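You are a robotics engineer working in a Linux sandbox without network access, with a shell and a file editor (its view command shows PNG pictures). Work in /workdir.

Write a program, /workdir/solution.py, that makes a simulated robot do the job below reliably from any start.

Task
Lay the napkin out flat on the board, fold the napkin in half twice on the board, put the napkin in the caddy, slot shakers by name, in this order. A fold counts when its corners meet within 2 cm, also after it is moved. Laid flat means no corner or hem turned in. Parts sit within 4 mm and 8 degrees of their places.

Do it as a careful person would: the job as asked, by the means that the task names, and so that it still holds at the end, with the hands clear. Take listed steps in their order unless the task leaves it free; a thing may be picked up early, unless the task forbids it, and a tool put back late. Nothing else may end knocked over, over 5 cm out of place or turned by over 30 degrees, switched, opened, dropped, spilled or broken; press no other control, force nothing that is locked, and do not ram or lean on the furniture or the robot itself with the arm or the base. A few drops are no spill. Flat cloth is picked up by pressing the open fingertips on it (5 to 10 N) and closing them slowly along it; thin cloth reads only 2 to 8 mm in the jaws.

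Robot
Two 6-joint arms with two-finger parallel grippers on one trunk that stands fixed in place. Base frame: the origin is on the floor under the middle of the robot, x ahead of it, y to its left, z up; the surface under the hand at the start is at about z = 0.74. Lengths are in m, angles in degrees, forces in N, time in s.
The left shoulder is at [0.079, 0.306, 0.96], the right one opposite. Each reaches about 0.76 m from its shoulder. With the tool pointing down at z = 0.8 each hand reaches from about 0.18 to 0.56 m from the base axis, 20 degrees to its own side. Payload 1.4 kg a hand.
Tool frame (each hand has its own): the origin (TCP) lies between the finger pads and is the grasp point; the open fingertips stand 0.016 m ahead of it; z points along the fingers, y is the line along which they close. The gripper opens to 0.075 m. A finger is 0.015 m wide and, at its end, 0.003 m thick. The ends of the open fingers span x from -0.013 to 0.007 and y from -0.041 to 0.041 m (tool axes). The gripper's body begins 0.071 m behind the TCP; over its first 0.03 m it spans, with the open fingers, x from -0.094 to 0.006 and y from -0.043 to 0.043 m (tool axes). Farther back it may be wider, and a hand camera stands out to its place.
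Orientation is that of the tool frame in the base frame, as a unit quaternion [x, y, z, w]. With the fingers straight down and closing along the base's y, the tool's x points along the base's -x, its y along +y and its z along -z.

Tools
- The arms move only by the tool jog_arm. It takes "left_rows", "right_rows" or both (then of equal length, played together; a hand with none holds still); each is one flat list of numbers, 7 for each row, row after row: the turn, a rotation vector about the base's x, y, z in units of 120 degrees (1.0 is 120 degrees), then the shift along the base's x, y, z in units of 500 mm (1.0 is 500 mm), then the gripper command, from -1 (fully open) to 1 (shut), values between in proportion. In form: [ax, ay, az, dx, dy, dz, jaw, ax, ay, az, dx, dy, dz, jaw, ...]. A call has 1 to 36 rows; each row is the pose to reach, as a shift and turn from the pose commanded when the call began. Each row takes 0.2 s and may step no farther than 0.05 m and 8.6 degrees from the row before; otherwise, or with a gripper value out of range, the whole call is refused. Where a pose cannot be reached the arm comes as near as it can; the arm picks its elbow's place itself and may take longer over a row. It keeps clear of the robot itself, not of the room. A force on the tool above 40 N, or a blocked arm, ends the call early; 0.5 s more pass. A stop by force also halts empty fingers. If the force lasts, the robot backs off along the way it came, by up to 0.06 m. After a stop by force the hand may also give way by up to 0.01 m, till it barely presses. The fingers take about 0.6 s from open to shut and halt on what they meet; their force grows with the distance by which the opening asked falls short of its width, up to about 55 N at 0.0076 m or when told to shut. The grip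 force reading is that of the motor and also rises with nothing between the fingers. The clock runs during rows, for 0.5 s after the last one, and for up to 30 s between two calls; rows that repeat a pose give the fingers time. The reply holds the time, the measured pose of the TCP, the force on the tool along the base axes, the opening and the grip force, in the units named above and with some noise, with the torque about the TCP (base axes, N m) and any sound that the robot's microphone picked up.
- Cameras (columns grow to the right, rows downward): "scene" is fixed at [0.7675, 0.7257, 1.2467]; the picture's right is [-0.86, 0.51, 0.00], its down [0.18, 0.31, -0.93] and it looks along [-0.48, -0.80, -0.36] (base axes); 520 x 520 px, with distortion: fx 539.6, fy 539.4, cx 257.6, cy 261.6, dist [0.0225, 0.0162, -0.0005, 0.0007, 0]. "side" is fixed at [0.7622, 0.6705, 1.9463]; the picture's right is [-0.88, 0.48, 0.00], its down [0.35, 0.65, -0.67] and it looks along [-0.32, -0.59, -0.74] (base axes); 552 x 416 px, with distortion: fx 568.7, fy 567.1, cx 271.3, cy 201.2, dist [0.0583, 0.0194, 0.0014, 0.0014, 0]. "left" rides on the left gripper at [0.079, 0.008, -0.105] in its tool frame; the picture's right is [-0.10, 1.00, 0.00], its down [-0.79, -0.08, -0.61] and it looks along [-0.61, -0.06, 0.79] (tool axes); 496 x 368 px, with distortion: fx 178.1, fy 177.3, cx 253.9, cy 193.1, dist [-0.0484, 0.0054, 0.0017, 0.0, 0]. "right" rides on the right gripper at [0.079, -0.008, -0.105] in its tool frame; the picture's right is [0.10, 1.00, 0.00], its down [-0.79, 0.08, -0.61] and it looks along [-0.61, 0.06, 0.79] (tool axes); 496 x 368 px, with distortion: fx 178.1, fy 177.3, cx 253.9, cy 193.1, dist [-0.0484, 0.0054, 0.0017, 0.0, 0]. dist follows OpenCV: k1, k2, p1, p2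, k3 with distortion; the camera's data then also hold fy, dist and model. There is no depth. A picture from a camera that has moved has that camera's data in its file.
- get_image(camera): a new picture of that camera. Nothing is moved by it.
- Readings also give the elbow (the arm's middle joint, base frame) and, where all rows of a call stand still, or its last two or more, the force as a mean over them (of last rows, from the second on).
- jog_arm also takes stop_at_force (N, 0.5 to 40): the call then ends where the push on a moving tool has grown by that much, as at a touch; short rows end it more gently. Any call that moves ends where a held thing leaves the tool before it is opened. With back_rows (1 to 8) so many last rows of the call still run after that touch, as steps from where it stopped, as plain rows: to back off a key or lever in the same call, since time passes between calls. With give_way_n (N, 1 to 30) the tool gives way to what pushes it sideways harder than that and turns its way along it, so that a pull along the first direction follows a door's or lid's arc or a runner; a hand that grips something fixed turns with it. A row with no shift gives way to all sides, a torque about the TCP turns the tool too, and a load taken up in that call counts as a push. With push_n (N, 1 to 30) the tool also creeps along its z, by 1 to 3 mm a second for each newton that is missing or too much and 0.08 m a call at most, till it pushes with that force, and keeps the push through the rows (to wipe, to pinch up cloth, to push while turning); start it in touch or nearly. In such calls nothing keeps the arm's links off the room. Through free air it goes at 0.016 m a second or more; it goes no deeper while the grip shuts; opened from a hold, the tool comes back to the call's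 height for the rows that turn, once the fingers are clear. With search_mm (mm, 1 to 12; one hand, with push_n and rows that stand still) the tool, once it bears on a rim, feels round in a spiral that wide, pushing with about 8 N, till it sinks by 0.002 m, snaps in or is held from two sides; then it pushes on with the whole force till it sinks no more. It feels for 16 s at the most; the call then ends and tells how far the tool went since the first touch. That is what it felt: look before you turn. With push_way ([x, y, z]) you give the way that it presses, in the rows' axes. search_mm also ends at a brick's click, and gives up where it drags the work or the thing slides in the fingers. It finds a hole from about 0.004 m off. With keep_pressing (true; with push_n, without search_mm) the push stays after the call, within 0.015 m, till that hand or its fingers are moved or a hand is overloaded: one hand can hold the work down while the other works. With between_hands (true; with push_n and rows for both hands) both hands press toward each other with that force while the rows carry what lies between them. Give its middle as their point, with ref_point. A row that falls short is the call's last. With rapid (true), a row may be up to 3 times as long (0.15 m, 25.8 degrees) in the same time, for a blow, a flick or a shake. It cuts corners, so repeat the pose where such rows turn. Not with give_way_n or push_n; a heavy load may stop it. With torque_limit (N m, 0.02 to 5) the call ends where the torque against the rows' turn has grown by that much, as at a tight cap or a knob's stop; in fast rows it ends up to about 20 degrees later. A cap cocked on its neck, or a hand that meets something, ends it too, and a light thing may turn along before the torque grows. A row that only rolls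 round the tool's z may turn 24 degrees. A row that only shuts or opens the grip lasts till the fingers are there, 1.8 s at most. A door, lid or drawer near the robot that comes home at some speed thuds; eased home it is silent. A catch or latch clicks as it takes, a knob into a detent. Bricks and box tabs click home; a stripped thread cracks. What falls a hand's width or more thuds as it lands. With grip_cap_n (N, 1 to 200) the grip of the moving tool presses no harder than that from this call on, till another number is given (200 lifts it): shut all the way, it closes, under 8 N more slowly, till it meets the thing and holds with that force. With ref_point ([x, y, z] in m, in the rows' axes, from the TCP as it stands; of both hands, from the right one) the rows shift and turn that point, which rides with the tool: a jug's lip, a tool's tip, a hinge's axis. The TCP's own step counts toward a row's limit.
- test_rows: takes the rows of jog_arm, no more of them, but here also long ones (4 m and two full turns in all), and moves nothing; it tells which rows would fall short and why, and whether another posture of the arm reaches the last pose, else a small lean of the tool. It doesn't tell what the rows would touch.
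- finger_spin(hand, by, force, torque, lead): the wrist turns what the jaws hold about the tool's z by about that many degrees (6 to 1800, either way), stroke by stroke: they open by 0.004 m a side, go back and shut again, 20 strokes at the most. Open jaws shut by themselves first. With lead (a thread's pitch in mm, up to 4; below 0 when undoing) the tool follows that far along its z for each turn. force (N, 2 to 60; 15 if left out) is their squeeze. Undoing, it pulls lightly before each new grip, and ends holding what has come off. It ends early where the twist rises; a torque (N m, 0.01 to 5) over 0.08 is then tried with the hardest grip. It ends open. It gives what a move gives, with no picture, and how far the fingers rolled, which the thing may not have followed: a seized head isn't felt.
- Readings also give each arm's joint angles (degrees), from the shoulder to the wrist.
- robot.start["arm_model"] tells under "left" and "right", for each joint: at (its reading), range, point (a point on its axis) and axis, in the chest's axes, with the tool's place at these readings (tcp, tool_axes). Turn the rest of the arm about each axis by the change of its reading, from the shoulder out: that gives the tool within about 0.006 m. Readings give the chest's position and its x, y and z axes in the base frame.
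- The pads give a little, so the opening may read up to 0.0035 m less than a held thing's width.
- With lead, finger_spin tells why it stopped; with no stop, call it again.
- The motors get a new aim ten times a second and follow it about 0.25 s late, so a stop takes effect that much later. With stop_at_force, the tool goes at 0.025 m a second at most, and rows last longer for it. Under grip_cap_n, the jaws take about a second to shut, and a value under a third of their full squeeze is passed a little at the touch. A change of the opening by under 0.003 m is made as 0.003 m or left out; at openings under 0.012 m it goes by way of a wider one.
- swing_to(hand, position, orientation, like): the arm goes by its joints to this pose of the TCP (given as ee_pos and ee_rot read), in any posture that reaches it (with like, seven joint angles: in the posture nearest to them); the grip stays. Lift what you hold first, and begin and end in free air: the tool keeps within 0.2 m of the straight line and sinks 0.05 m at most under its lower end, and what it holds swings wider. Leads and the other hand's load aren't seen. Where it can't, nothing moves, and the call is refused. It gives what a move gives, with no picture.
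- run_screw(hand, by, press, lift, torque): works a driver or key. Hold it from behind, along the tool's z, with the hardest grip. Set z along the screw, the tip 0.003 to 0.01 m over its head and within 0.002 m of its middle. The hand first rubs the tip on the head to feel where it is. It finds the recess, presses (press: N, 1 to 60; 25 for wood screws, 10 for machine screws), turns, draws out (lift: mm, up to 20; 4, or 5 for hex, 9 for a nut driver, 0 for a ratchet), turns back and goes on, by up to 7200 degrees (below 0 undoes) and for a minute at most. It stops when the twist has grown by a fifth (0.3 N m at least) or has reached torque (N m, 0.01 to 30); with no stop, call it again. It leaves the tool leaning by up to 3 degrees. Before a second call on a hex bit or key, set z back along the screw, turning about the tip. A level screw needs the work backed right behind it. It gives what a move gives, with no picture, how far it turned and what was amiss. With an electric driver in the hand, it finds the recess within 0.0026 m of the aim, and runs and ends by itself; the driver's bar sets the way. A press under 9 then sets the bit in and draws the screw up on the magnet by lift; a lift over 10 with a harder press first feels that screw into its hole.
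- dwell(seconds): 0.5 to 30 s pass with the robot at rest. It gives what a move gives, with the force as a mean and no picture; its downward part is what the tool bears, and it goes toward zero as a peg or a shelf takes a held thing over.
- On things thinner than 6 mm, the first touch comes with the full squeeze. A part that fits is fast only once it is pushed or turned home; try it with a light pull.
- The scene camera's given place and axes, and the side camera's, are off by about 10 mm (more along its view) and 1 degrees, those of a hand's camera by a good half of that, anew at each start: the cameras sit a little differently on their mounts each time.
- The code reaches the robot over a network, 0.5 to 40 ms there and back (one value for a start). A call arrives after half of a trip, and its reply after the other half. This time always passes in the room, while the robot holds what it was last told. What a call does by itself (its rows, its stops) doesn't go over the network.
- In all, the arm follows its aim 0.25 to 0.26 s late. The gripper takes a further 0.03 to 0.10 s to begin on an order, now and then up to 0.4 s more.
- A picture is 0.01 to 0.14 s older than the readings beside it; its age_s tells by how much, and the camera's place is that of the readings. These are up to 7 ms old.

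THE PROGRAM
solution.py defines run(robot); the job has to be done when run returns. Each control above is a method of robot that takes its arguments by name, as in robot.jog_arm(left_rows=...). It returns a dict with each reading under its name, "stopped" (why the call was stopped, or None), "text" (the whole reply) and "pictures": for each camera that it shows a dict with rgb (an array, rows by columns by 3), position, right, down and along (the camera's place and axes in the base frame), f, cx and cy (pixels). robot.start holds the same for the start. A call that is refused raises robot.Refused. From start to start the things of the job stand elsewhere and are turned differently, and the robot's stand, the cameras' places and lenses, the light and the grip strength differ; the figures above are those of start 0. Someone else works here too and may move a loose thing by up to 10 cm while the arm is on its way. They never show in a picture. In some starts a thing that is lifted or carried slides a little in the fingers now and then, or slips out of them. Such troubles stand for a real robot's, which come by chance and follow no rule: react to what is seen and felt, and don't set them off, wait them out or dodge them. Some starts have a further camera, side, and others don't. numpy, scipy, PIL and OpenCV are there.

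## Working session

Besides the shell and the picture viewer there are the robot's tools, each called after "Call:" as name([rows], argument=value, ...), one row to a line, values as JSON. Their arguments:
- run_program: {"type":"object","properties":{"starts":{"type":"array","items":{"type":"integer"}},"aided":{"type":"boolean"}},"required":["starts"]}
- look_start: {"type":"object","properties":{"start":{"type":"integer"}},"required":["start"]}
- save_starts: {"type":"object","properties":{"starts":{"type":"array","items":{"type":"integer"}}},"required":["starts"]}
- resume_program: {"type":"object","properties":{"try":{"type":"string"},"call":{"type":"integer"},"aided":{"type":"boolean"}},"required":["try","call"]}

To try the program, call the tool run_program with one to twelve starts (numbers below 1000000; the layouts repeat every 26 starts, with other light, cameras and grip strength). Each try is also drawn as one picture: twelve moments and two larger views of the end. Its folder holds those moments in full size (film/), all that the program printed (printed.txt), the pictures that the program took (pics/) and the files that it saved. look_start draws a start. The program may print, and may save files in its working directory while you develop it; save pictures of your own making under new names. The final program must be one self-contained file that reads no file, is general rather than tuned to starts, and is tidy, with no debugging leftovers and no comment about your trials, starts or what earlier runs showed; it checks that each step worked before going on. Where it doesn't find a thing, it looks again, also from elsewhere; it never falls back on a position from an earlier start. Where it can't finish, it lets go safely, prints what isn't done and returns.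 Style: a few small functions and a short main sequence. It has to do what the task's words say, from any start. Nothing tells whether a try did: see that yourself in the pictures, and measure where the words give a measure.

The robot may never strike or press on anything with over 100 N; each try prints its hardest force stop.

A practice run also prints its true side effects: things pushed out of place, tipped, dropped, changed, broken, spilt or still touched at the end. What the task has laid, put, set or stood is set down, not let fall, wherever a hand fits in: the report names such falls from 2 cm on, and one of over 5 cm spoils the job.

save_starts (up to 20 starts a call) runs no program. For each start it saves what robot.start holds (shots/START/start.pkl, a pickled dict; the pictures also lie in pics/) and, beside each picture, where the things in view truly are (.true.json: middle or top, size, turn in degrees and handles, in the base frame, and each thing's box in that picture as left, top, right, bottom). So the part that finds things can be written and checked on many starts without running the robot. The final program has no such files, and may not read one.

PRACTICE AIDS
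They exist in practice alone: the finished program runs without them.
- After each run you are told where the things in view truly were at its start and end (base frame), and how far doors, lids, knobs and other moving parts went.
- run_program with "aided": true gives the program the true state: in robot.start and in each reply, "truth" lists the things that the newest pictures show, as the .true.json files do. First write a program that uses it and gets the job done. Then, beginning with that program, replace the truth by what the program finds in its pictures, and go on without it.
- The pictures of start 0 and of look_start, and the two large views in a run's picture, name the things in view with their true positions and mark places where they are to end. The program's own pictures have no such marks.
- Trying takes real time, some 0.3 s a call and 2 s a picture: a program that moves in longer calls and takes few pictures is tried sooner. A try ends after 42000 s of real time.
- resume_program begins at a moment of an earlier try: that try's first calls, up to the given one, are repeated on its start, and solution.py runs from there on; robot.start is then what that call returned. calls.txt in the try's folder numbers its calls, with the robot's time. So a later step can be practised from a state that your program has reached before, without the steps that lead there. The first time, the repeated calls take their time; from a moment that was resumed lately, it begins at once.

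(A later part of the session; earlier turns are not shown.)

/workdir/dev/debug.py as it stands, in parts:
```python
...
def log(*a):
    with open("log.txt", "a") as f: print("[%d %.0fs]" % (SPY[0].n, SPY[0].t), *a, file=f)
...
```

Call:
run_program(starts=[3276,3277,3278,3279,3282,3283,3287,3285,3290,3295,3289,3298], aided=true)

```text
start 3276: the program ran to its end; ended at 285 s after 225 calls; force stops 0; side effects: none; picture: runs/122_start3276/film.png
truly, at the start (base frame, m): napkin middle [0.439, -0.191, 0.775], its own corners [[0.583, -0.25, 0.775], [0.532, -0.058, 0.763], [0.321, -0.192, 0.763], [0.35, -0.325, 0.763]], 45% lying open; board top [0.41, -0.222, 0.762], turned -89.0 degrees; caddy top [0.353, -0.57, 0.746], turned -90.0 degrees; cheese shaker middle [0.553, 0.094, 0.778], turned 83.0 degrees; chili shaker middle [0.3, 0.094, 0.788], turned 155.0 degrees; basil shaker middle [0.451, 0.136, 0.788], turned 156.0 degrees; garlic shaker middle [0.352, 0.026, 0.788], turned -140.0 degrees; fennel shaker middle [0.382, 0.163, 0.788], turned 89.0 degrees; board middle [0.41, -0.222, 0.751], turned -89.0 degrees; caddy middle [0.389, -0.57, 0.755], turned -90.0 degrees; shaker stand middle [0.356, 0.102, 0.753], turned -83.0 degrees
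truly, at the end (base frame, m): napkin middle [0.34, -0.582, 0.751], its own corners [[0.317, -0.479, 0.747], [0.32, -0.494, 0.757], [0.313, -0.47, 0.747], [0.327, -0.484, 0.748]], 27% lying open; board top [0.41, -0.222, 0.762], turned -89.0 degrees; caddy top [0.353, -0.57, 0.746], turned -90.0 degrees; cheese shaker middle [0.553, 0.094, 0.778], turned 83.0 degrees; chili shaker middle [0.3, 0.094, 0.788], turned 155.0 degrees; basil shaker middle [0.451, 0.136, 0.788], turned 156.0 degrees; garlic shaker middle [0.352, 0.026, 0.788], turned -140.0 degrees; fennel shaker middle [0.382, 0.163, 0.788], turned 89.0 degrees; caddy middle [0.389, -0.57, 0.755], turned -90.0 degrees; board middle [0.41, -0.222, 0.751], turned -89.0 degrees

start 3277: the program ran to its end; ended at 319 s after 240 calls; force stops 0; side effects: none; picture: runs/122_start3277/film.png
truly, at the start (base frame, m): napkin middle [0.496, -0.012, 0.775], its own corners [[0.64, -0.062, 0.776], [0.584, 0.123, 0.763], [0.383, -0.027, 0.764], [0.418, -0.154, 0.763]], 43% lying open; board top [0.502, -0.015, 0.762], turned -91.0 degrees; caddy top [0.453, -0.37, 0.746], turned -90.0 degrees; cheese shaker middle [0.559, 0.274, 0.788], turned -91.0 degrees; chili shaker middle [0.401, 0.349, 0.788], turned -55.0 degrees; basil shaker middle [0.656, 0.322, 0.778], turned 171.0 degrees; garlic shaker middle [0.388, 0.241, 0.788], turned -71.0 degrees; fennel shaker middle [0.476, 0.354, 0.788], turned 112.0 degrees; board middle [0.502, -0.015, 0.751], turned -91.0 degrees; shaker stand middle [0.47, 0.316, 0.753], turned -91.0 degrees; caddy middle [0.489, -0.37, 0.755], turned -90.0 degrees
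truly, at the end (base frame, m): napkin middle [0.428, -0.065, 0.769], its own corners [[0.347, -0.149, 0.763], [0.354, -0.136, 0.774], [0.425, -0.089, 0.769], [0.359, -0.135, 0.764]], 25% lying open; board top [0.502, -0.015, 0.762], turned -91.0 degrees; caddy top [0.453, -0.37, 0.746], turned -90.0 degrees; cheese shaker middle [0.559, 0.274, 0.788], turned -91.0 degrees; chili shaker middle [0.401, 0.349, 0.788], turned -55.0 degrees; basil shaker middle [0.656, 0.322, 0.778], turned 171.0 degrees; garlic shaker middle [0.388, 0.241, 0.788], turned -71.0 degrees; fennel shaker middle [0.476, 0.354, 0.788], turned 112.0 degrees; board middle [0.502, -0.015, 0.751], turned -91.0 degrees; shaker stand middle [0.47, 0.316, 0.753], turned -91.0 degrees; caddy middle [0.489, -0.37, 0.755], turned -90.0 degrees

start 3278: the program ran to its end; ended at 349 s after 275 calls; force stops 0; side effects: none; picture: runs/122_start3278/film.png
truly, at the start (base frame, m): napkin middle [0.481, 0.127, 0.775], its own corners [[0.637, 0.095, 0.763], [0.554, 0.27, 0.763], [0.365, 0.101, 0.765], [0.424, -0.023, 0.763]], 45% lying open; board top [0.515, 0.082, 0.762], turned -90.0 degrees; caddy top [0.453, -0.27, 0.746], turned -90.0 degrees; cheese shaker middle [0.625, 0.342, 0.788], turned 95.0 degrees; chili shaker middle [0.319, 0.401, 0.778], turned -155.0 degrees; basil shaker middle [0.598, 0.429, 0.788], turned 10.0 degrees; garlic shaker middle [0.419, 0.372, 0.788], turned -5.0 degrees; fennel shaker middle [0.486, 0.45, 0.788], turned 114.0 degrees; board middle [0.515, 0.082, 0.751], turned -90.0 degrees; shaker stand middle [0.518, 0.405, 0.753], turned -88.0 degrees; caddy middle [0.489, -0.27, 0.755], turned -90.0 degrees
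truly, at the end (base frame, m): napkin middle [0.456, 0.106, 0.767], its own corners [[0.377, 0.12, 0.807], [0.368, 0.139, 0.763], [0.376, 0.14, 0.764], [0.376, 0.114, 0.765]], 23% lying open; board top [0.515, 0.082, 0.762], turned -90.0 degrees; caddy top [0.453, -0.27, 0.746], turned -90.0 degrees; cheese shaker middle [0.625, 0.342, 0.788], turned 95.0 degrees; chili shaker middle [0.319, 0.401, 0.778], turned -155.0 degrees; basil shaker middle [0.598, 0.429, 0.788], turned 10.0 degrees; garlic shaker middle [0.419, 0.372, 0.788], turned -5.0 degrees; fennel shaker middle [0.486, 0.45, 0.788], turned 114.0 degrees; board middle [0.515, 0.082, 0.751], turned -90.0 degrees; shaker stand middle [0.518, 0.405, 0.753], turned -88.0 degrees; caddy middle [0.489, -0.27, 0.755], turned -90.0 degrees

start 3279: the program ran to its end; ended at 409 s after 307 calls; force stops 0; side effects: none; picture: runs/122_start3279/film.png
truly, at the start (base frame, m): napkin middle [0.457, -0.03, 0.777], its own corners [[0.617, -0.03, 0.776], [0.494, 0.124, 0.763], [0.33, -0.081, 0.767], [0.425, -0.174, 0.763]], 41% lying open; board top [0.463, -0.058, 0.762], turned -92.0 degrees; caddy top [0.403, -0.42, 0.746], turned -90.0 degrees; cheese shaker middle [0.551, 0.263, 0.788], turned -9.0 degrees; chili shaker middle [0.356, 0.306, 0.788], turned -79.0 degrees; basil shaker middle [0.509, 0.315, 0.788], turned 32.0 degrees; garlic shaker middle [0.33, 0.196, 0.788], turned 52.0 degrees; fennel shaker middle [0.422, 0.328, 0.788], turned -25.0 degrees; board middle [0.463, -0.058, 0.751], turned -92.0 degrees; shaker stand middle [0.432, 0.283, 0.753], turned -79.0 degrees; caddy middle [0.439, -0.42, 0.755], turned -90.0 degrees
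truly, at the end (base frame, m): napkin middle [0.376, -0.118, 0.767], its own corners [[0.294, -0.183, 0.763], [0.309, -0.175, 0.779], [0.291, -0.191, 0.771], [0.299, -0.176, 0.764]], 27% lying open; board top [0.463, -0.058, 0.762], turned -92.0 degrees; caddy top [0.403, -0.42, 0.746], turned -90.0 degrees; cheese shaker middle [0.551, 0.263, 0.788], turned -9.0 degrees; chili shaker middle [0.356, 0.306, 0.788], turned -79.0 degrees; basil shaker middle [0.509, 0.315, 0.788], turned 32.0 degrees; garlic shaker middle [0.33, 0.196, 0.788], turned 52.0 degrees; fennel shaker middle [0.422, 0.328, 0.788], turned -25.0 degrees; board middle [0.463, -0.058, 0.751], turned -92.0 degrees; caddy middle [0.439, -0.42, 0.755], turned -90.0 degrees; shaker stand middle [0.432, 0.283, 0.753], turned -79.0 degrees

start 3282: the program ran to its end; ended at 339 s after 240 calls; force stops 0; side effects: none; picture: runs/122_start3282/film.png
truly, at the start (base frame, m): napkin middle [0.531, -0.107, 0.776], its own corners [[0.679, -0.158, 0.776], [0.619, 0.028, 0.763], [0.41, -0.118, 0.763], [0.447, -0.243, 0.763]], 44% lying open; board top [0.514, -0.116, 0.762], turned -89.0 degrees; caddy top [0.453, -0.47, 0.746], turned -90.0 degrees; cheese shaker middle [0.52, 0.219, 0.788], turned 86.0 degrees; chili shaker middle [0.365, 0.276, 0.788], turned -92.0 degrees; basil shaker middle [0.622, 0.268, 0.778], turned 176.0 degrees; garlic shaker middle [0.371, 0.168, 0.788], turned 78.0 degrees; fennel shaker middle [0.433, 0.244, 0.788], turned -12.0 degrees; board middle [0.514, -0.116, 0.751], turned -89.0 degrees; shaker stand middle [0.459, 0.234, 0.753], turned -92.0 degrees
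truly, at the end (base frame, m): napkin middle [0.459, -0.479, 0.75], its own corners [[0.471, -0.377, 0.747], [0.476, -0.387, 0.758], [0.478, -0.37, 0.753], [0.464, -0.386, 0.75]], 26% lying open; board top [0.514, -0.116, 0.762], turned -89.0 degrees; caddy top [0.453, -0.47, 0.746], turned -90.0 degrees; cheese shaker middle [0.52, 0.219, 0.788], turned 86.0 degrees; chili shaker middle [0.365, 0.276, 0.788], turned -92.0 degrees; basil shaker middle [0.622, 0.268, 0.778], turned 176.0 degrees; garlic shaker middle [0.371, 0.168, 0.788], turned 78.0 degrees; fennel shaker middle [0.433, 0.244, 0.788], turned -12.0 degrees; caddy middle [0.489, -0.47, 0.755], turned -90.0 degrees; board middle [0.514, -0.116, 0.751], turned -89.0 degrees; shaker stand middle [0.459, 0.234, 0.753], turned -92.0 degrees

start 3283: the program ran to its end; ended at 261 s after 208 calls; force stops 0; side effects: none; picture: runs/122_start3283/film.png
truly, at the start (base frame, m): napkin middle [0.411, 0.031, 0.775], its own corners [[0.547, -0.047, 0.777], [0.526, 0.146, 0.763], [0.293, 0.042, 0.763], [0.308, -0.086, 0.763]], 43% lying open; board top [0.409, -0.005, 0.762], turned -90.0 degrees; caddy top [0.353, -0.37, 0.746], turned -90.0 degrees; cheese shaker middle [0.482, 0.283, 0.788], turned 172.0 degrees; chili shaker middle [0.281, 0.364, 0.788], turned -1.0 degrees; basil shaker middle [0.501, 0.37, 0.788], turned 93.0 degrees; garlic shaker middle [0.351, 0.264, 0.788], turned 51.0 degrees; fennel shaker middle [0.422, 0.32, 0.788], turned 15.0 degrees; board middle [0.409, -0.005, 0.751], turned -90.0 degrees; shaker stand middle [0.411, 0.341, 0.753], turned -86.0 degrees; caddy middle [0.389, -0.37, 0.755], turned -90.0 degrees
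truly, at the end (base frame, m): napkin middle [0.345, -0.38, 0.75], its own corners [[0.397, -0.285, 0.747], [0.386, -0.288, 0.751], [0.386, -0.277, 0.754], [0.4, -0.293, 0.747]], 26% lying open; board top [0.409, -0.005, 0.762], turned -90.0 degrees; caddy top [0.353, -0.37, 0.746], turned -90.0 degrees; cheese shaker middle [0.482, 0.283, 0.788], turned 172.0 degrees; chili shaker middle [0.281, 0.364, 0.788], turned -1.0 degrees; basil shaker middle [0.501, 0.37, 0.788], turned 93.0 degrees; garlic shaker middle [0.351, 0.264, 0.788], turned 51.0 degrees; fennel shaker middle [0.422, 0.32, 0.788], turned 15.0 degrees; caddy middle [0.389, -0.37, 0.755], turned -90.0 degrees; shaker stand middle [0.411, 0.341, 0.753], turned -86.0 degrees; board middle [0.409, -0.005, 0.751], turned -90.0 degrees

start 3287: the program ran to its end; ended at 342 s after 239 calls; force stops 0; side effects: napkin is still touched; picture: runs/122_start3287/film.png
truly, at the start (base frame, m): napkin middle [0.53, -0.154, 0.775], its own corners [[0.679, -0.209, 0.777], [0.632, -0.024, 0.763], [0.412, -0.16, 0.763], [0.441, -0.285, 0.763]], 44% lying open; board top [0.504, -0.099, 0.762], turned -93.0 degrees; caddy top [0.453, -0.47, 0.746], turned -90.0 degrees; cheese shaker middle [0.649, 0.16, 0.778], turned -107.0 degrees; chili shaker middle [0.396, 0.264, 0.788], turned -92.0 degrees; basil shaker middle [0.621, 0.279, 0.778], turned 14.0 degrees; garlic shaker middle [0.418, 0.155, 0.788], turned 117.0 degrees; fennel shaker middle [0.547, 0.232, 0.788], turned -118.0 degrees; board middle [0.504, -0.099, 0.751], turned -93.0 degrees; shaker stand middle [0.462, 0.216, 0.753], turned -88.0 degrees; caddy middle [0.489, -0.47, 0.755], turned -90.0 degrees
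truly, at the end (base frame, m): napkin middle [0.463, -0.472, 0.75], its own corners [[0.48, -0.363, 0.747], [0.477, -0.369, 0.758], [0.479, -0.366, 0.752], [0.483, -0.372, 0.75]], 27% lying open; board top [0.504, -0.099, 0.762], turned -93.0 degrees; caddy top [0.453, -0.47, 0.746], turned -90.0 degrees; cheese shaker middle [0.649, 0.16, 0.778], turned -107.0 degrees; chili shaker middle [0.396, 0.264, 0.788], turned -92.0 degrees; basil shaker middle [0.621, 0.279, 0.778], turned 14.0 degrees; garlic shaker middle [0.418, 0.155, 0.788], turned 117.0 degrees; fennel shaker middle [0.547, 0.232, 0.788], turned -118.0 degrees; caddy middle [0.489, -0.47, 0.755], turned -90.0 degrees; shaker stand middle [0.462, 0.216, 0.753], turned -88.0 degrees

start 3285: the program ran to its end; ended at 329 s after 243 calls; force stops 0; side effects: none; picture: runs/122_start3285/film.png
truly, at the start (base frame, m): napkin middle [0.436, 0.174, 0.776], its own corners [[0.573, 0.097, 0.774], [0.563, 0.211, 0.793], [0.315, 0.196, 0.763], [0.329, 0.057, 0.763]], 40% lying open; board top [0.441, 0.137, 0.762], turned -90.0 degrees; caddy top [0.403, -0.22, 0.746], turned -90.0 degrees; cheese shaker middle [0.464, 0.389, 0.788], turned -164.0 degrees; chili shaker middle [0.338, 0.529, 0.788], turned 32.0 degrees; basil shaker middle [0.505, 0.513, 0.788], turned -115.0 degrees; garlic shaker middle [0.311, 0.392, 0.788], turned -165.0 degrees; fennel shaker middle [0.425, 0.504, 0.788], turned -175.0 degrees; board middle [0.441, 0.137, 0.751], turned -90.0 degrees; shaker stand middle [0.405, 0.459, 0.753], turned -91.0 degrees; caddy middle [0.439, -0.22, 0.755], turned -90.0 degrees
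truly, at the end (base frame, m): napkin middle [0.407, -0.225, 0.749], its own corners [[0.4, -0.105, 0.747], [0.412, -0.128, 0.747], [0.409, -0.141, 0.747], [0.42, -0.107, 0.747]], 29% lying open; board top [0.441, 0.137, 0.762], turned -90.0 degrees; caddy top [0.403, -0.22, 0.746], turned -90.0 degrees; cheese shaker middle [0.464, 0.389, 0.788], turned -164.0 degrees; chili shaker middle [0.338, 0.529, 0.788], turned 32.0 degrees; basil shaker middle [0.505, 0.513, 0.788], turned -115.0 degrees; garlic shaker middle [0.311, 0.392, 0.788], turned -165.0 degrees; fennel shaker middle [0.425, 0.504, 0.788], turned -175.0 degrees; caddy middle [0.439, -0.22, 0.755], turned -90.0 degrees; shaker stand middle [0.405, 0.459, 0.753], turned -91.0 degrees; board middle [0.441, 0.137, 0.751], turned -90.0 degrees

start 3290: the program ran to its end; ended at 381 s after 291 calls; force stops 0; side effects: none; picture: runs/122_start3290/film.png
truly, at the start (base frame, m): napkin middle [0.396, 0.222, 0.775], its own corners [[0.543, 0.162, 0.776], [0.494, 0.35, 0.763], [0.271, 0.222, 0.763], [0.297, 0.1, 0.763]], 44% lying open; board top [0.402, 0.197, 0.762], turned -89.0 degrees; caddy top [0.353, -0.17, 0.746], turned -90.0 degrees; cheese shaker middle [0.458, 0.458, 0.788], turned -66.0 degrees; chili shaker middle [0.266, 0.518, 0.788], turned 17.0 degrees; basil shaker middle [0.473, 0.543, 0.788], turned -91.0 degrees; garlic shaker middle [0.326, 0.467, 0.788], turned -91.0 degrees; fennel shaker middle [0.408, 0.574, 0.788], turned -41.0 degrees; board middle [0.402, 0.197, 0.751], turned -89.0 degrees; caddy middle [0.389, -0.17, 0.755], turned -90.0 degrees; shaker stand middle [0.397, 0.505, 0.753], turned -91.0 degrees
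truly, at the end (base frame, m): napkin middle [0.408, 0.202, 0.763], its own corners [[0.566, 0.033, 0.766], [0.571, 0.352, 0.763], [0.255, 0.355, 0.763], [0.278, 0.086, 0.763]], 98% lying open; board top [0.402, 0.197, 0.762], turned -89.0 degrees; caddy top [0.353, -0.17, 0.746], turned -90.0 degrees; cheese shaker middle [0.458, 0.458, 0.788], turned -66.0 degrees; chili shaker middle [0.266, 0.518, 0.788], turned 17.0 degrees; basil shaker middle [0.473, 0.543, 0.788], turned -91.0 degrees; garlic shaker middle [0.326, 0.467, 0.788], turned -91.0 degrees; fennel shaker middle [0.408, 0.574, 0.788], turned -41.0 degrees; board middle [0.402, 0.197, 0.751], turned -89.0 degrees; caddy middle [0.389, -0.17, 0.755], turned -90.0 degrees

start 3295: the program ran to its end; ended at 361 s after 274 calls; force stops 0; side effects: none; picture: runs/122_start3295/film.png
truly, at the start (base frame, m): napkin middle [0.456, 0.025, 0.775], its own corners [[0.607, 0.0, 0.776], [0.532, 0.173, 0.763], [0.348, -0.003, 0.763], [0.396, -0.126, 0.763]], 46% lying open; board top [0.459, 0.045, 0.762], turned -90.0 degrees; caddy top [0.403, -0.32, 0.746], turned -90.0 degrees; cheese shaker middle [0.514, 0.318, 0.788], turned 32.0 degrees; chili shaker middle [0.306, 0.413, 0.788], turned -118.0 degrees; basil shaker middle [0.612, 0.428, 0.778], turned -118.0 degrees; garlic shaker middle [0.324, 0.344, 0.788], turned -110.0 degrees; fennel shaker middle [0.406, 0.372, 0.788], turned 66.0 degrees; shaker stand middle [0.423, 0.379, 0.753], turned -82.0 degrees; board middle [0.459, 0.045, 0.751], turned -90.0 degrees; caddy middle [0.439, -0.32, 0.755], turned -90.0 degrees
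truly, at the end (base frame, m): napkin middle [0.425, 0.095, 0.766], its own corners [[0.293, -0.031, 0.763], [0.416, 0.232, 0.763], [0.41, 0.224, 0.765], [0.302, -0.017, 0.768]], 48% lying open; board top [0.459, 0.045, 0.762], turned -90.0 degrees; caddy top [0.403, -0.32, 0.746], turned -90.0 degrees; cheese shaker middle [0.514, 0.318, 0.788], turned 32.0 degrees; chili shaker middle [0.306, 0.413, 0.788], turned -118.0 degrees; basil shaker middle [0.612, 0.428, 0.778], turned -118.0 degrees; garlic shaker middle [0.324, 0.344, 0.788], turned -110.0 degrees; fennel shaker middle [0.406, 0.372, 0.788], turned 66.0 degrees; board middle [0.459, 0.045, 0.751], turned -90.0 degrees; caddy middle [0.439, -0.32, 0.755], turned -90.0 degrees; shaker stand middle [0.423, 0.379, 0.753], turned -82.0 degrees

start 3289: the program ran to its end; ended at 392 s after 307 calls; force stops 0; side effects: napkin is still touched; picture: runs/122_start3289/film.png
truly, at the start (base frame, m): napkin middle [0.485, -0.249, 0.775], its own corners [[0.631, -0.287, 0.775], [0.559, -0.107, 0.763], [0.364, -0.266, 0.763], [0.414, -0.396, 0.763]], 45% lying open; board top [0.44, -0.26, 0.762], turned -90.0 degrees; caddy top [0.403, -0.62, 0.746], turned -90.0 degrees; cheese shaker middle [0.613, 0.032, 0.778], turned -3.0 degrees; chili shaker middle [0.294, 0.038, 0.788], turned -175.0 degrees; basil shaker middle [0.501, 0.108, 0.788], turned -110.0 degrees; garlic shaker middle [0.396, 0.016, 0.788], turned -109.0 degrees; fennel shaker middle [0.419, 0.124, 0.788], turned -2.0 degrees; board middle [0.44, -0.26, 0.751], turned -90.0 degrees; shaker stand middle [0.421, 0.095, 0.753], turned -81.0 degrees
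truly, at the end (base frame, m): napkin middle [0.345, -0.259, 0.766], its own corners [[0.285, -0.174, 0.763], [0.292, -0.182, 0.775], [0.275, -0.176, 0.763], [0.295, -0.186, 0.763]], 27% lying open; board top [0.44, -0.26, 0.762], turned -90.0 degrees; caddy top [0.403, -0.62, 0.746], turned -90.0 degrees; cheese shaker middle [0.613, 0.032, 0.778], turned -3.0 degrees; chili shaker middle [0.294, 0.038, 0.788], turned -175.0 degrees; basil shaker middle [0.501, 0.108, 0.788], turned -110.0 degrees; garlic shaker middle [0.396, 0.016, 0.788], turned -109.0 degrees; fennel shaker middle [0.419, 0.124, 0.788], turned -2.0 degrees; board middle [0.44, -0.26, 0.751], turned -90.0 degrees; caddy middle [0.439, -0.62, 0.755], turned -90.0 degrees; shaker stand middle [0.421, 0.095, 0.753], turned -81.0 degrees

start 3298: the program ran to its end; ended at 261 s after 197 calls; force stops 0; side effects: none; picture: runs/122_start3298/film.png
truly, at the start (base frame, m): napkin middle [0.46, -0.122, 0.775], its own corners [[0.611, -0.167, 0.776], [0.546, 0.018, 0.763], [0.326, -0.133, 0.763], [0.382, -0.263, 0.763]], 44% lying open; board top [0.457, -0.111, 0.762], turned -88.0 degrees; caddy top [0.403, -0.47, 0.746], turned -90.0 degrees; cheese shaker middle [0.534, 0.148, 0.788], turned -69.0 degrees; chili shaker middle [0.409, 0.229, 0.788], turned -87.0 degrees; basil shaker middle [0.555, 0.253, 0.788], turned 16.0 degrees; garlic shaker middle [0.277, 0.186, 0.778], turned 125.0 degrees; fennel shaker middle [0.472, 0.225, 0.788], turned -28.0 degrees; board middle [0.457, -0.111, 0.751], turned -88.0 degrees; shaker stand middle [0.446, 0.201, 0.753], turned -89.0 degrees; caddy middle [0.439, -0.47, 0.755], turned -90.0 degrees
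truly, at the end (base frame, m): napkin middle [0.394, -0.474, 0.75], its own corners [[0.386, -0.369, 0.747], [0.386, -0.374, 0.752], [0.378, -0.364, 0.756], [0.395, -0.381, 0.748]], 27% lying open; board top [0.457, -0.111, 0.762], turned -88.0 degrees; caddy top [0.403, -0.47, 0.746], turned -90.0 degrees; cheese shaker middle [0.534, 0.148, 0.788], turned -69.0 degrees; chili shaker middle [0.409, 0.229, 0.788], turned -87.0 degrees; basil shaker middle [0.555, 0.253, 0.788], turned 16.0 degrees; garlic shaker middle [0.277, 0.186, 0.778], turned 125.0 degrees; fennel shaker middle [0.472, 0.225, 0.788], turned -28.0 degrees; caddy middle [0.439, -0.47, 0.755], turned -90.0 degrees; board middle [0.457, -0.111, 0.751], turned -88.0 degrees; shaker stand middle [0.446, 0.201, 0.753], turned -89.0 degrees
```

```bash
cd /workdir; cat > tmp/st2.py <<'E'
import sys,glob,re,numpy as np
runs=sys.argv[1].split(',')
for d in sorted(d for r in runs for d in glob.glob('/workdir/runs/%s_*'%r)):
    s=d.split('start')[-1]; side=None; stage=1
    try: L=open(d+'/log.txt').read().split('\n')
    except Exception: continue
    for l in L:
        m=re.search(r'\] side (-?1)',l)
        if m: side=int(m.group(1)); print('==',s,'L%d'%(int(s)%26),'side',side,L[0].split('] ',1)[-1])
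        if re.search('TROUBLE|Unfinished:|Timeout.*: cap|STOPPED|slid|pick False|peek False|no room',l): print('     !',l[:130])
        m=re.search(r'\[(\d+) (\d+)s\] [#=](\w+) (\[\[.*?\]\])',l)
        if m:
            t=m.group(3); C=np.array(eval(m.group(4))); T=re.search(r'tips (\[\[.*?\]\])',l); T=T and np.array(eval(T.group(1)))
            if t=='placed': stage=1
            if t=='heldA': stage=2
            if t not in sys.argv[2].split(','): continue
            f=lambda v:'%4d%4d%3d'%tuple(v)
            if stage==1 or t=='again': print('   %4ss %-9s'%(m.group(2),t),'C2-C1',f(C[2]-C[1]),'| C3-C0',f(C[3]-C[0]),'| C1',f(C[1]),'C0',f(C[0]),'' if T is None else '| tips '+f(T[0]-C[1])+' '+f(T[1]-C[0]))
            else:
                order=[0,3,2,1] if side==-1 else [1,2,3,0]; D=C[order]-C[order[0]]
                print('   %4ss %-9s'%(m.group(2),t),' | '.join(f(v) for v in D[1:]),'| sp %d xy %d'%(max(np.linalg.norm(a-b) for a in C for b in C),max(np.linalg.norm((a-b)[:2]) for a in C for b in C)),'base',f(C[order[0]]),'' if T is None or t in('heldC','carried') else 'tip'+f(T[1 if side==-1 else 0]-C[order[0]]))
E
python3 tmp/st2.py 122 placed,pinned,smoothed,strip,low,downA,opened,square,again,swivelled,caddy
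```

```text
== 3276 L0 side -1 V {'PIN_LEAN': (0, None)}
    133s placed    C2-C1   28 -24  0 | C3-C0    8  14 26 | C1  -81 169  1 C0 -109-146  1 | tips   26 -24 10   13  17 12
    135s pinned    C2-C1   26 -24  0 | C3-C0    9  12 18 | C1  -81 168  1 C0 -109-145  1 | tips   26 -23  4   15  15  3
    138s smoothed  C2-C1   23 -16  0 | C3-C0    2  17 12 | C1  -88 169  1 C0 -102-155  1 | tips   35 -28  5    4  27  4
    147s strip     C2-C1   11 -10  4 | C3-C0    2  16 13 | C1  -96 178  1 C0 -105-143  1 
     ! [119 158s] slid [0, -22, 0]
    162s again     C2-C1   12  -9  4 | C3-C0    4  15 13 | C1  -95 160  1 C0 -108-160  1 
    213s low         -1  11  8 |   12  10 33 |   17  15 21 | sp 36 xy 22 base -137 -37  1 tip  12  17 23
    222s downA       -2  11  7 |    6   6 24 |   10  14 13 | sp 25 xy 17 base -139 -36  1 tip   6  16 16
    223s opened      -4  10  4 |   -9  -4 21 |    2  10 14 | sp 23 xy 17 base -138 -36  1 tip   4  17 16
    232s square      -4  10  1 |  -14 -10  0 |    0   8 10 | sp 24 xy 22 base -138 -36  1 
    254s swivelled   11  -1  1 |   -3  17  0 |    7  -4  9 | sp 24 xy 23 base -137  48  1 
    285s caddy       10  -5  1 |   -4   9  0 |    3 -15 10 | sp 26 xy 25 base  -98-255-15 
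== 3277 L1 side -1 V {'PIN_LEAN': (5, 5)}
    211s placed    C2-C1   38 -15  5 | C3-C0   18  14 27 | C1 -202 134 -1 C0 -211-187 -8 | tips   34 -14 14   30  22 20
    213s pinned    C2-C1   39 -15  2 | C3-C0   19  13 16 | C1 -202 134 -1 C0 -213-186 -5 | tips   35 -15  7   32  21  9
    215s smoothed  C2-C1   40 -13  0 | C3-C0   20  12 10 | C1 -197 129  1 C0 -203-194  0 | tips   23  -2  3   19  31  5
    223s strip     C2-C1   33  -2  1 | C3-C0   16  11  8 | C1 -197 128  1 C0 -205-192 -2 
     ! [157 233s] slid [33, -1, 0]
    237s again     C2-C1   33  -2  1 | C3-C0   18  10  5 | C1 -176 125  1 C0 -182-188  1 
     ! [171 247s] slid [19, 0, 0]
    252s again     C2-C1   33  -1  1 | C3-C0   17  11  5 | C1 -164 123  1 C0 -169-189  1 
     ! [207 286s] no room at 32
    298s low         16  14  5 |   77  66  6 |   16  16 26 | sp 101 xy 101 base -155-137  1 tip  14  19 22
    306s downA       12  14  1 |   77  63  6 |   17  21 18 | sp 99 xy 99 base -155-137  1 tip  11  21 13
    308s pinned      13  14  0 |   77  63  6 |   17  21 10 | sp 99 xy 99 base -155-137  1 tip  12  21  4
    310s smoothed    12  13  0 |   75  59  6 |   12  18 12 | sp 95 xy 95 base -152-131  1 tip   4   7  3
    319s square      12  14  1 |   79  59  6 |    7  13 11 | sp 98 xy 98 base -156-133  1 
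== 3278 L2 side 1 V {'PIN_LEAN': (0, 0)}
     ! [85 126s] pick False [('l', 't9', [-9, 3], 0.0), ('r', 't0', [-8, 4], 0.0021)]
    186s placed    C2-C1   22 -16 18 | C3-C0    7  14 14 | C1 -144 142  1 C0 -146-174  1 | tips   22 -19 12   13  16 11
    188s pinned    C2-C1   21 -18  6 | C3-C0    6  13  7 | C1 -142 143  1 C0 -146-174  1 | tips   21 -21 -2   13  17  3
    190s smoothed  C2-C1    4 -14  5 | C3-C0   -4  18  2 | C1 -142 147  1 C0 -136-182  0 | tips   21 -23 -1    0  27  4
    198s strip     C2-C1    3  -7  1 | C3-C0   -4  18  2 | C1 -148 137  1 C0 -136-183  1 
     ! [156 219s] peek False False 29 [[-41, -50, -41], [-12, 13, 1]] 0.0014
    229s again     C2-C1    5  -4  1 | C3-C0   12  30  0 | C1 -153 122  1 C0 -137-187  1 
     ! [173 238s] slid [0, 18, 0]
    243s again     C2-C1    5  -3  1 | C3-C0   12  31  0 | C1 -156 135  1 C0 -136-178  1 
     ! [194 260s] peek False False 36 [[-45, -50, -34], [-8, 8, 1]] 0.0014
    270s again     C2-C1    5  -3  1 | C3-C0   20  27 -8 | C1 -158 125  1 C0 -143-182  9 
     ! [212 281s] slid [0, 19, 0]
    286s again     C2-C1    6  -3  1 | C3-C0   18  28 -7 | C1 -160 139  1 C0 -141-172  8 
    335s low          8   1  1 |   27  -4 16 |   17   4 37 | sp 40 xy 27 base -146  53  1 tip  28  -1 18
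    342s downA        8   0  1 |   21 -28 13 |   24 -21 37 | sp 48 xy 35 base -139  55  1 tip  25 -21 14
    344s pinned       8   0  1 |   25 -30  5 |   29 -23 29 | sp 47 xy 39 base -139  55  1 tip  30 -23  5
    347s smoothed     8   0  1 |   14 -27  4 |   39 -46 39 | sp 71 xy 60 base -143  57  0 tip  32 -24  4
     ! TimeoutError: cap
== 3279 L3 side -1 V {'PIN_LEAN': (5, None)}
    331s placed    C2-C1   24 -19  0 | C3-C0   14   6 16 | C1 -154 129  1 C0 -163-185  1 | tips   28 -15 11   21  12 12
    334s pinned    C2-C1   25 -19  0 | C3-C0   16   6  6 | C1 -154 129  1 C0 -164-185  1 | tips   29 -15 11   23  12  2
    336s smoothed  C2-C1   19  -5  2 | C3-C0    4  15  4 | C1 -146 124  1 C0 -151-199  1 | tips   14  -4 10    7  27  3
    344s strip     C2-C1    8  -2  1 | C3-C0    5  14  3 | C1 -153 123  1 C0 -152-197  0 
     ! [282 387s] no room at 32
    398s low          4   9  2 |   28  -1 31 |   25  11 19 | sp 41 xy 28 base -166-135  1 tip  21  14 20
    406s downA        5   8  1 |   34   9 22 |   32  24 14 | sp 42 xy 40 base -170-123  1 tip  26  28 16
    407s opened       4   7  1 |   11   3 33 |   24  20 22 | sp 38 xy 31 base -170-123  1 tip  26  28 16
     ! TimeoutError: cap
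== 3282 L6 side -1 V {'PIN_LEAN': (0, None)}
    212s placed    C2-C1   26 -22  6 | C3-C0   23  19 21 | C1 -149 137  1 C0 -142-182  1 | tips   27 -22 12   21  18 11
    214s pinned    C2-C1   26 -23  0 | C3-C0   24  19 14 | C1 -149 137  1 C0 -143-182  1 | tips   27 -23  6   23  18  3
    217s smoothed  C2-C1   12 -21  0 | C3-C0    1  13 12 | C1 -150 140  1 C0 -127-185  1 | tips   29 -27  7    5  20  3
    225s strip     C2-C1   12 -19  1 | C3-C0    5  10 12 | C1 -162 142  1 C0 -134-172  1 
    272s low          9  10 12 |    4  13 31 |   13  15 23 | sp 33 xy 19 base -147-114  1 tip  10  17 21
    284s downA        6   6  8 |    2   5 25 |   11  11 18 | sp 25 xy 15 base -148-115  1 tip   7  15 17
    285s opened       6   3  1 |   -9  -3 20 |    1  11 16 | sp 24 xy 17 base -149-116  0 tip   8  17 18
    294s square       6   3  2 |  -12  -8  7 |   -1   9 12 | sp 21 xy 21 base -148-117  1 
    316s swivelled   -2  -8  2 |    1  13  6 |    7  -7 12 | sp 21 xy 21 base  -98  28  1 
     ! TimeoutError: cap
== 3283 L7 side -1 V {'PIN_LEAN': (5, 5)}
    127s placed    C2-C1   30 -23  9 | C3-C0    5   8 16 | C1  -92 130  1 C0  -91-189  1 | tips   27 -21 11   14  14 13
    130s pinned    C2-C1   29 -24  1 | C3-C0    5   8  9 | C1  -90 130  1 C0  -92-189  0 | tips   26 -23  3   14  13  4
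    132s smoothed  C2-C1   13  -9  8 | C3-C0   -2  14  0 | C1  -84 123  1 C0  -81-199  1 | tips   13  -9  3    1  23  4
    140s strip     C2-C1    4  -6  5 | C3-C0   -1  14  0 | C1  -85 124  1 C0  -83-197  1 
    188s low          0  10  1 |   10  16 34 |   22  14 23 | sp 38 xy 26 base  -78-122  1 tip  23  14 22
    195s downA        0  10  0 |    6  15 33 |   18  13 22 | sp 36 xy 22 base  -78-121  1 tip  20  13 20
    196s pinned       0  10  0 |    6  15 32 |   18  13 22 | sp 35 xy 22 base  -78-121  1 tip  20  13 20
    198s smoothed     0  10  0 |    3  -9 10 |   14   1  6 | sp 21 xy 19 base  -79-121  1 tip  12   5 13
    207s square       0  10  0 |    3  -9 10 |   14   1  6 | sp 21 xy 19 base  -79-121  1 
    230s swivelled   10   2  0 |  -10  -2  7 |    2 -13  6 | sp 21 xy 20 base  -63   7  1 
    260s caddy        3  -8  0 |  -11   8  7 |  -11  -3  4 | sp 22 xy 21 base  -11-280-15 
== 3285 L9 side 1 V {'PIN_LEAN': (5, None)}
    203s placed    C2-C1   29 -16  9 | C3-C0   21  30 33 | C1 -113 134  1 C0  -96-185  1 | tips   25 -19 11   15  19 12
    205s pinned    C2-C1   27 -16  1 | C3-C0   21  30 19 | C1 -112 134  1 C0  -96-185  1 | tips   24 -19  3   15  20 -3
    208s smoothed  C2-C1   13  -2  6 | C3-C0   17  20 23 | C1 -107 127  1 C0 -107-175  1 | tips   12  -4  4   28   8 -4
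    217s strip     C2-C1    9  -4  5 | C3-C0   17   9 20 | C1 -107 131  1 C0 -110-175  1 
    265s low         12  -5  5 |   28   1 31 |   31   0 27 | sp 41 xy 31 base -112  48  1 tip  37  -3 19
    273s downA       11  -5  3 |   21  -5 34 |   25  -6 31 | sp 40 xy 25 base -113  47  1 tip  27 -13 23
    274s opened      11  -6  1 |  -16  -9 12 |  -24 -13 16 | sp 38 xy 35 base -115  46  1 tip  -5 -26 13
    284s square      11  -6  1 |  -16  -7  0 |  -25 -10  0 | sp 36 xy 36 base -115  46  1 
    301s swivelled    2 -11  1 |  -15   9  0 |  -22  15  2 | sp 35 xy 35 base  -81  73  1 
    328s caddy       -2 -13  0 |    8  21  0 |  -12  22  0 | sp 36 xy 36 base  -26-265-15 
== 3287 L11 side -1 V {'PIN_LEAN': (0, 0)}
    204s placed    C2-C1   32 -23 13 | C3-C0    7  14 27 | C1 -144 137  1 C0 -148-182  1 | tips   29 -21 11    8  17 13
    206s pinned    C2-C1   32 -23  5 | C3-C0    8  14 19 | C1 -144 137  1 C0 -148-182  0 | tips   30 -22  3   10  17  4
    209s smoothed  C2-C1   23 -12  6 | C3-C0    3  16 11 | C1 -146 134  1 C0 -137-193  0 | tips   32 -21  4   -4  30  5
    217s strip     C2-C1   18 -11  6 | C3-C0    4  14 10 | C1 -148 131  1 C0 -139-191  1 
    266s low          5  10  9 |   21  10 21 |   16   8 30 | sp 34 xy 23 base -151 -88  1 tip  19  15 21
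    279s downA        3  10  7 |   19  15 16 |   19  15 25 | sp 34 xy 24 base -150 -95  1 tip  15  18 14
    281s pinned       3  10  6 |   23  16  6 |   23  16 16 | sp 32 xy 28 base -150 -95  1 tip  20  19  4
    283s smoothed     2   9  3 |    2   4  4 |   14   6  6 | sp 16 xy 15 base -144 -87  1 tip   8   4  2
    292s square       2  10  2 |    1   2  3 |    4   4 10 | sp 11 xy 10 base -146 -89  1 
    313s swivelled    9  -3  3 |    1  -2  4 |    4  -6 12 | sp 14 xy 9 base -141  24  1 
     ! TimeoutError: cap
== 3289 L13 side -1 V {'PIN_LEAN': (0, 0)}
     ! [128 169s] pick False [('l', 't9', [-8, -1], 0.0), ('r', 't0', [-2, -1], 0.0021)]
    263s placed    C2-C1   16 -27  1 | C3-C0   -1  18 13 | C1 -132 153  1 C0 -112-165  1 | tips   30 -18 10    5  24 12
    265s pinned    C2-C1   16 -27  3 | C3-C0    1  18  5 | C1 -132 153  1 C0 -112-165  1 | tips   31 -19  8    6  23  3
    267s smoothed  C2-C1   17 -28  7 | C3-C0   12  11  1 | C1 -147 163  1 C0 -124-156  1 | tips   43 -29  9   23  10  4
    276s strip     C2-C1    9 -11  2 | C3-C0    7  12  1 | C1 -154 167  1 C0 -124-153  1 
     ! [216 287s] slid [0, -24, 0]
    292s again     C2-C1    9 -11  2 | C3-C0    7  13  1 | C1 -153 149  1 C0 -128-171  1 
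    345s low         12   9  1 |   15   6 26 |   23   5 20 | sp 30 xy 23 base -159  17  1 tip  23   5 20
    353s downA       10   9  1 |   15  17 26 |   19  15 16 | sp 34 xy 24 base -159  16  1 tip  15  13 14
    355s pinned      11   9  1 |   12  20 17 |   16  17  8 | sp 28 xy 23 base -156  14  0 tip  13  16  5
    358s smoothed    12  10  1 |   10  19 19 |   18  19  9 | sp 28 xy 26 base -151  19  0 tip   2   5  3
    367s square      12  10  0 |   -1  -6  6 |    8  11 16 | sp 21 xy 20 base -154  19  1 
    388s swivelled   10 -12  0 |  -10  -2  0 |    7  -8 12 | sp 22 xy 22 base -155  86  1 
     ! TimeoutError: cap
     ! TimeoutError: cap
== 3290 L14 side 1 V {'PIN_LEAN': (0, None)}
     ! TimeoutError: cap
== 3295 L19 side -1 V {'PIN_LEAN': (5, 5)}
    140s placed    C2-C1   29 -25 14 | C3-C0   10  14 24 | C1 -103 154  1 C0 -132-163  1 | tips   26 -25 12   14  16 11
    142s pinned    C2-C1   30 -25  5 | C3-C0   11  13 18 | C1 -103 153  1 C0 -132-163  0 | tips   27 -25  3   17  17  4
    144s smoothed  C2-C1   20 -10  1 | C3-C0    0  19  5 | C1  -98 145  1 C0 -121-177  0 | tips   16  -9  3    2  32  5
    152s strip     C2-C1   13  -1  1 | C3-C0    1  19  4 | C1  -99 143  1 C0 -122-177  1 
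     ! [116 168s] pick False [('r', 't24', [3, 18], 0.0)]
    179s again     C2-C1    9  -2  1 | C3-C0    4  18  6 | C1 -109 172  1 C0 -136-144  1 
     ! [154 216s] no room at 32
     ! [155 216s] no room at 39
     ! [156 216s] no room at 46
     ! [157 218s] TROUBLE the napkin was lost while it was being folded
     ! [159 218s] STOPPED stopped in row 2 (left hand): the arm was blocked (arm near the other arm); the commanded pose is now the measu
    223s again     C2-C1    2  -3  1 | C3-C0    6  16  6 | C1  -88 200  1 C0 -143 -99  1 
     ! [176 236s] slid [0, -33, 0]
    243s again     C2-C1    1  -2  1 | C3-C0    7  15  5 | C1  -85 177  1 C0 -147-129  1 
     ! [204 272s] pick False [('l', 't3', [14, 11], 0.0391)]
     ! [212 280s] pick False [('l', 't3', [21, 13], 0.043)]
     ! [227 296s] pick False [('l', 't2', [-3, 4], 0.0)]
    310s again     C2-C1   -3  -8  1 | C3-C0    8  14  5 | C1  -63 192  1 C0 -157 -95  1 
     ! [244 321s] slid [0, -25, 0]
    328s again     C2-C1   -2  -8  0 | C3-C0    7  14  5 | C1  -64 179  1 C0 -159-115  1 
     ! [265 348s] peek False True -5 [[2, 14, -7], [0, 3, -4]] 0.0027
    360s again     C2-C1   -6  -8  2 | C3-C0    9  14  5 | C1  -44 187  1 C0 -166 -77  1 
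     ! <run_path>.Unfinished: the napkin is not folded twice
== 3298 L22 side -1 V {'PIN_LEAN': (5, None)}
    134s placed    C2-C1   32 -23 12 | C3-C0   15   2  8 | C1 -123 122  1 C0 -139-197  1 | tips   27 -24 11   23  17 11
    136s pinned    C2-C1   31 -23  4 | C3-C0   16   2  1 | C1 -123 122  1 C0 -139-197  1 | tips   27 -24  2   24  17  4
    139s smoothed  C2-C1   16  -9  1 | C3-C0    4  18  2 | C1 -115 113  1 C0 -128-211  1 | tips   12  -9  2    9  30  4
    148s strip     C2-C1   11  -3  1 | C3-C0    5  17  2 | C1 -119 116  1 C0 -130-206  1 
    195s low          3  15  2 |   30   8 18 |   23  13 18 | sp 35 xy 31 base -149-122  1 tip  20  13 20
    204s downA        4  15  1 |   30   7 13 |   22  11 15 | sp 33 xy 30 base -158-120  1 tip  20  13 16
    205s opened       3  15  2 |   11  -3 26 |    7   5 17 | sp 31 xy 19 base -157-120  0 tip  21  12 18
    214s square       3  14  1 |    1 -10  9 |    4   3  5 | sp 25 xy 24 base -158-120  1 
    236s swivelled   14  -5  1 |   -9   3  9 |    3  -4  5 | sp 25 xy 24 base -104  29  1 
    260s caddy        8 -12  1 |   -8   5  9 |    0  -5  5 | sp 24 xy 23 base  -74-257-15 
```

```bash
cd /workdir; cat build.sh; wc -l parts/*.py; ls exp dev; cat exp/r7.py
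```

```text
#!/bin/bash
# usage: build.sh [experiment file]; without one, builds the plain program
cd /workdir
if [ -n "$1" ]; then cat parts/*.py dev/debug.py "$@" > solution.py; else cat parts/*.py > solution.py; fi
python3 -m py_compile solution.py && wc -l solution.py
  146 parts/10_geometry.py
  213 parts/20_view.py
   96 parts/30_world.py
  258 parts/40_rig.py
  134 parts/50_napkin_sight.py
  189 parts/60_cloth.py
  366 parts/62_folds.py
  202 parts/70_shaker_sight.py
  268 parts/80_shakers.py
   27 parts/90_main.py
 1899 total
dev:
__pycache__
cam.py
debug.py
edg.py
kin.py
mot.py

exp:
base.py
cloth.py
common.py
e1.py
e10.py
e11.py
e12.py
e13.py
e14.py
e15.py
e16.py
e17.py
e18.py
e19.py
e2.py
e20.py
e21.py
e3.py
e4.py
e5.py
e6.py
e7.py
e8.py
e9.py
f1.py
f2.py
f3.py
f4.py
f5.py
f6.py
f7.py
g1.py
g2.py
g3.py
g4.py
g5.py
h1.py
p1.py
p10.py
p11.py
p12.py
p13.py
p14.py
p15.py
p16.py
p17.py
p18.py
p19.py
p2.py
p3.py
p4.py
p5.py
p6.py
p7.py
p8.py
p9.py
q1.py
q2.py
r1.py
r2.py
r3.py
r4.py
r5.py
r6.py
r7.py
s1.py
wrap.py
def clock(): log("clock", time.strftime("%H:%M:%S"), round(time.process_time()))
VARIANTS = [dict(PIN_LEAN=(0, None)), dict(PIN_LEAN=(5, 5)), dict(PIN_LEAN=(0, 0)), dict(PIN_LEAN=(5, None))]
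def experiment(robot):
    V = VARIANTS[ORDER.index(START) % 4]; log("V", V); globals().update(V)
    CAP[0] = 380; WALL[0] = time.time() + 55 * 60; clock()
    rig = Rig(robot); survey(rig); RIG[:] = [rig]
    side = 1 if board_top(rig)[1, 3] > 0.055 else -1; log("side", side)
    n = fold_once(rig, side); clock(); CAP[0] = 520
    try: n = fold_again(rig, n, side)
    finally: clock()
    if spread(truth("napkin", "own_corners")) > 70: return
    TAG[0] = "carry"; put_in_caddy(rig, n, side)
    log("in caddy", mm(apply(np.linalg.inv(compartment(rig)), truth_now(rig)))); clock()
ORDER = [3276 + L for L in (0, 1, 2, 3, 6, 7, 11, 9, 14, 19, 13, 22)]
```

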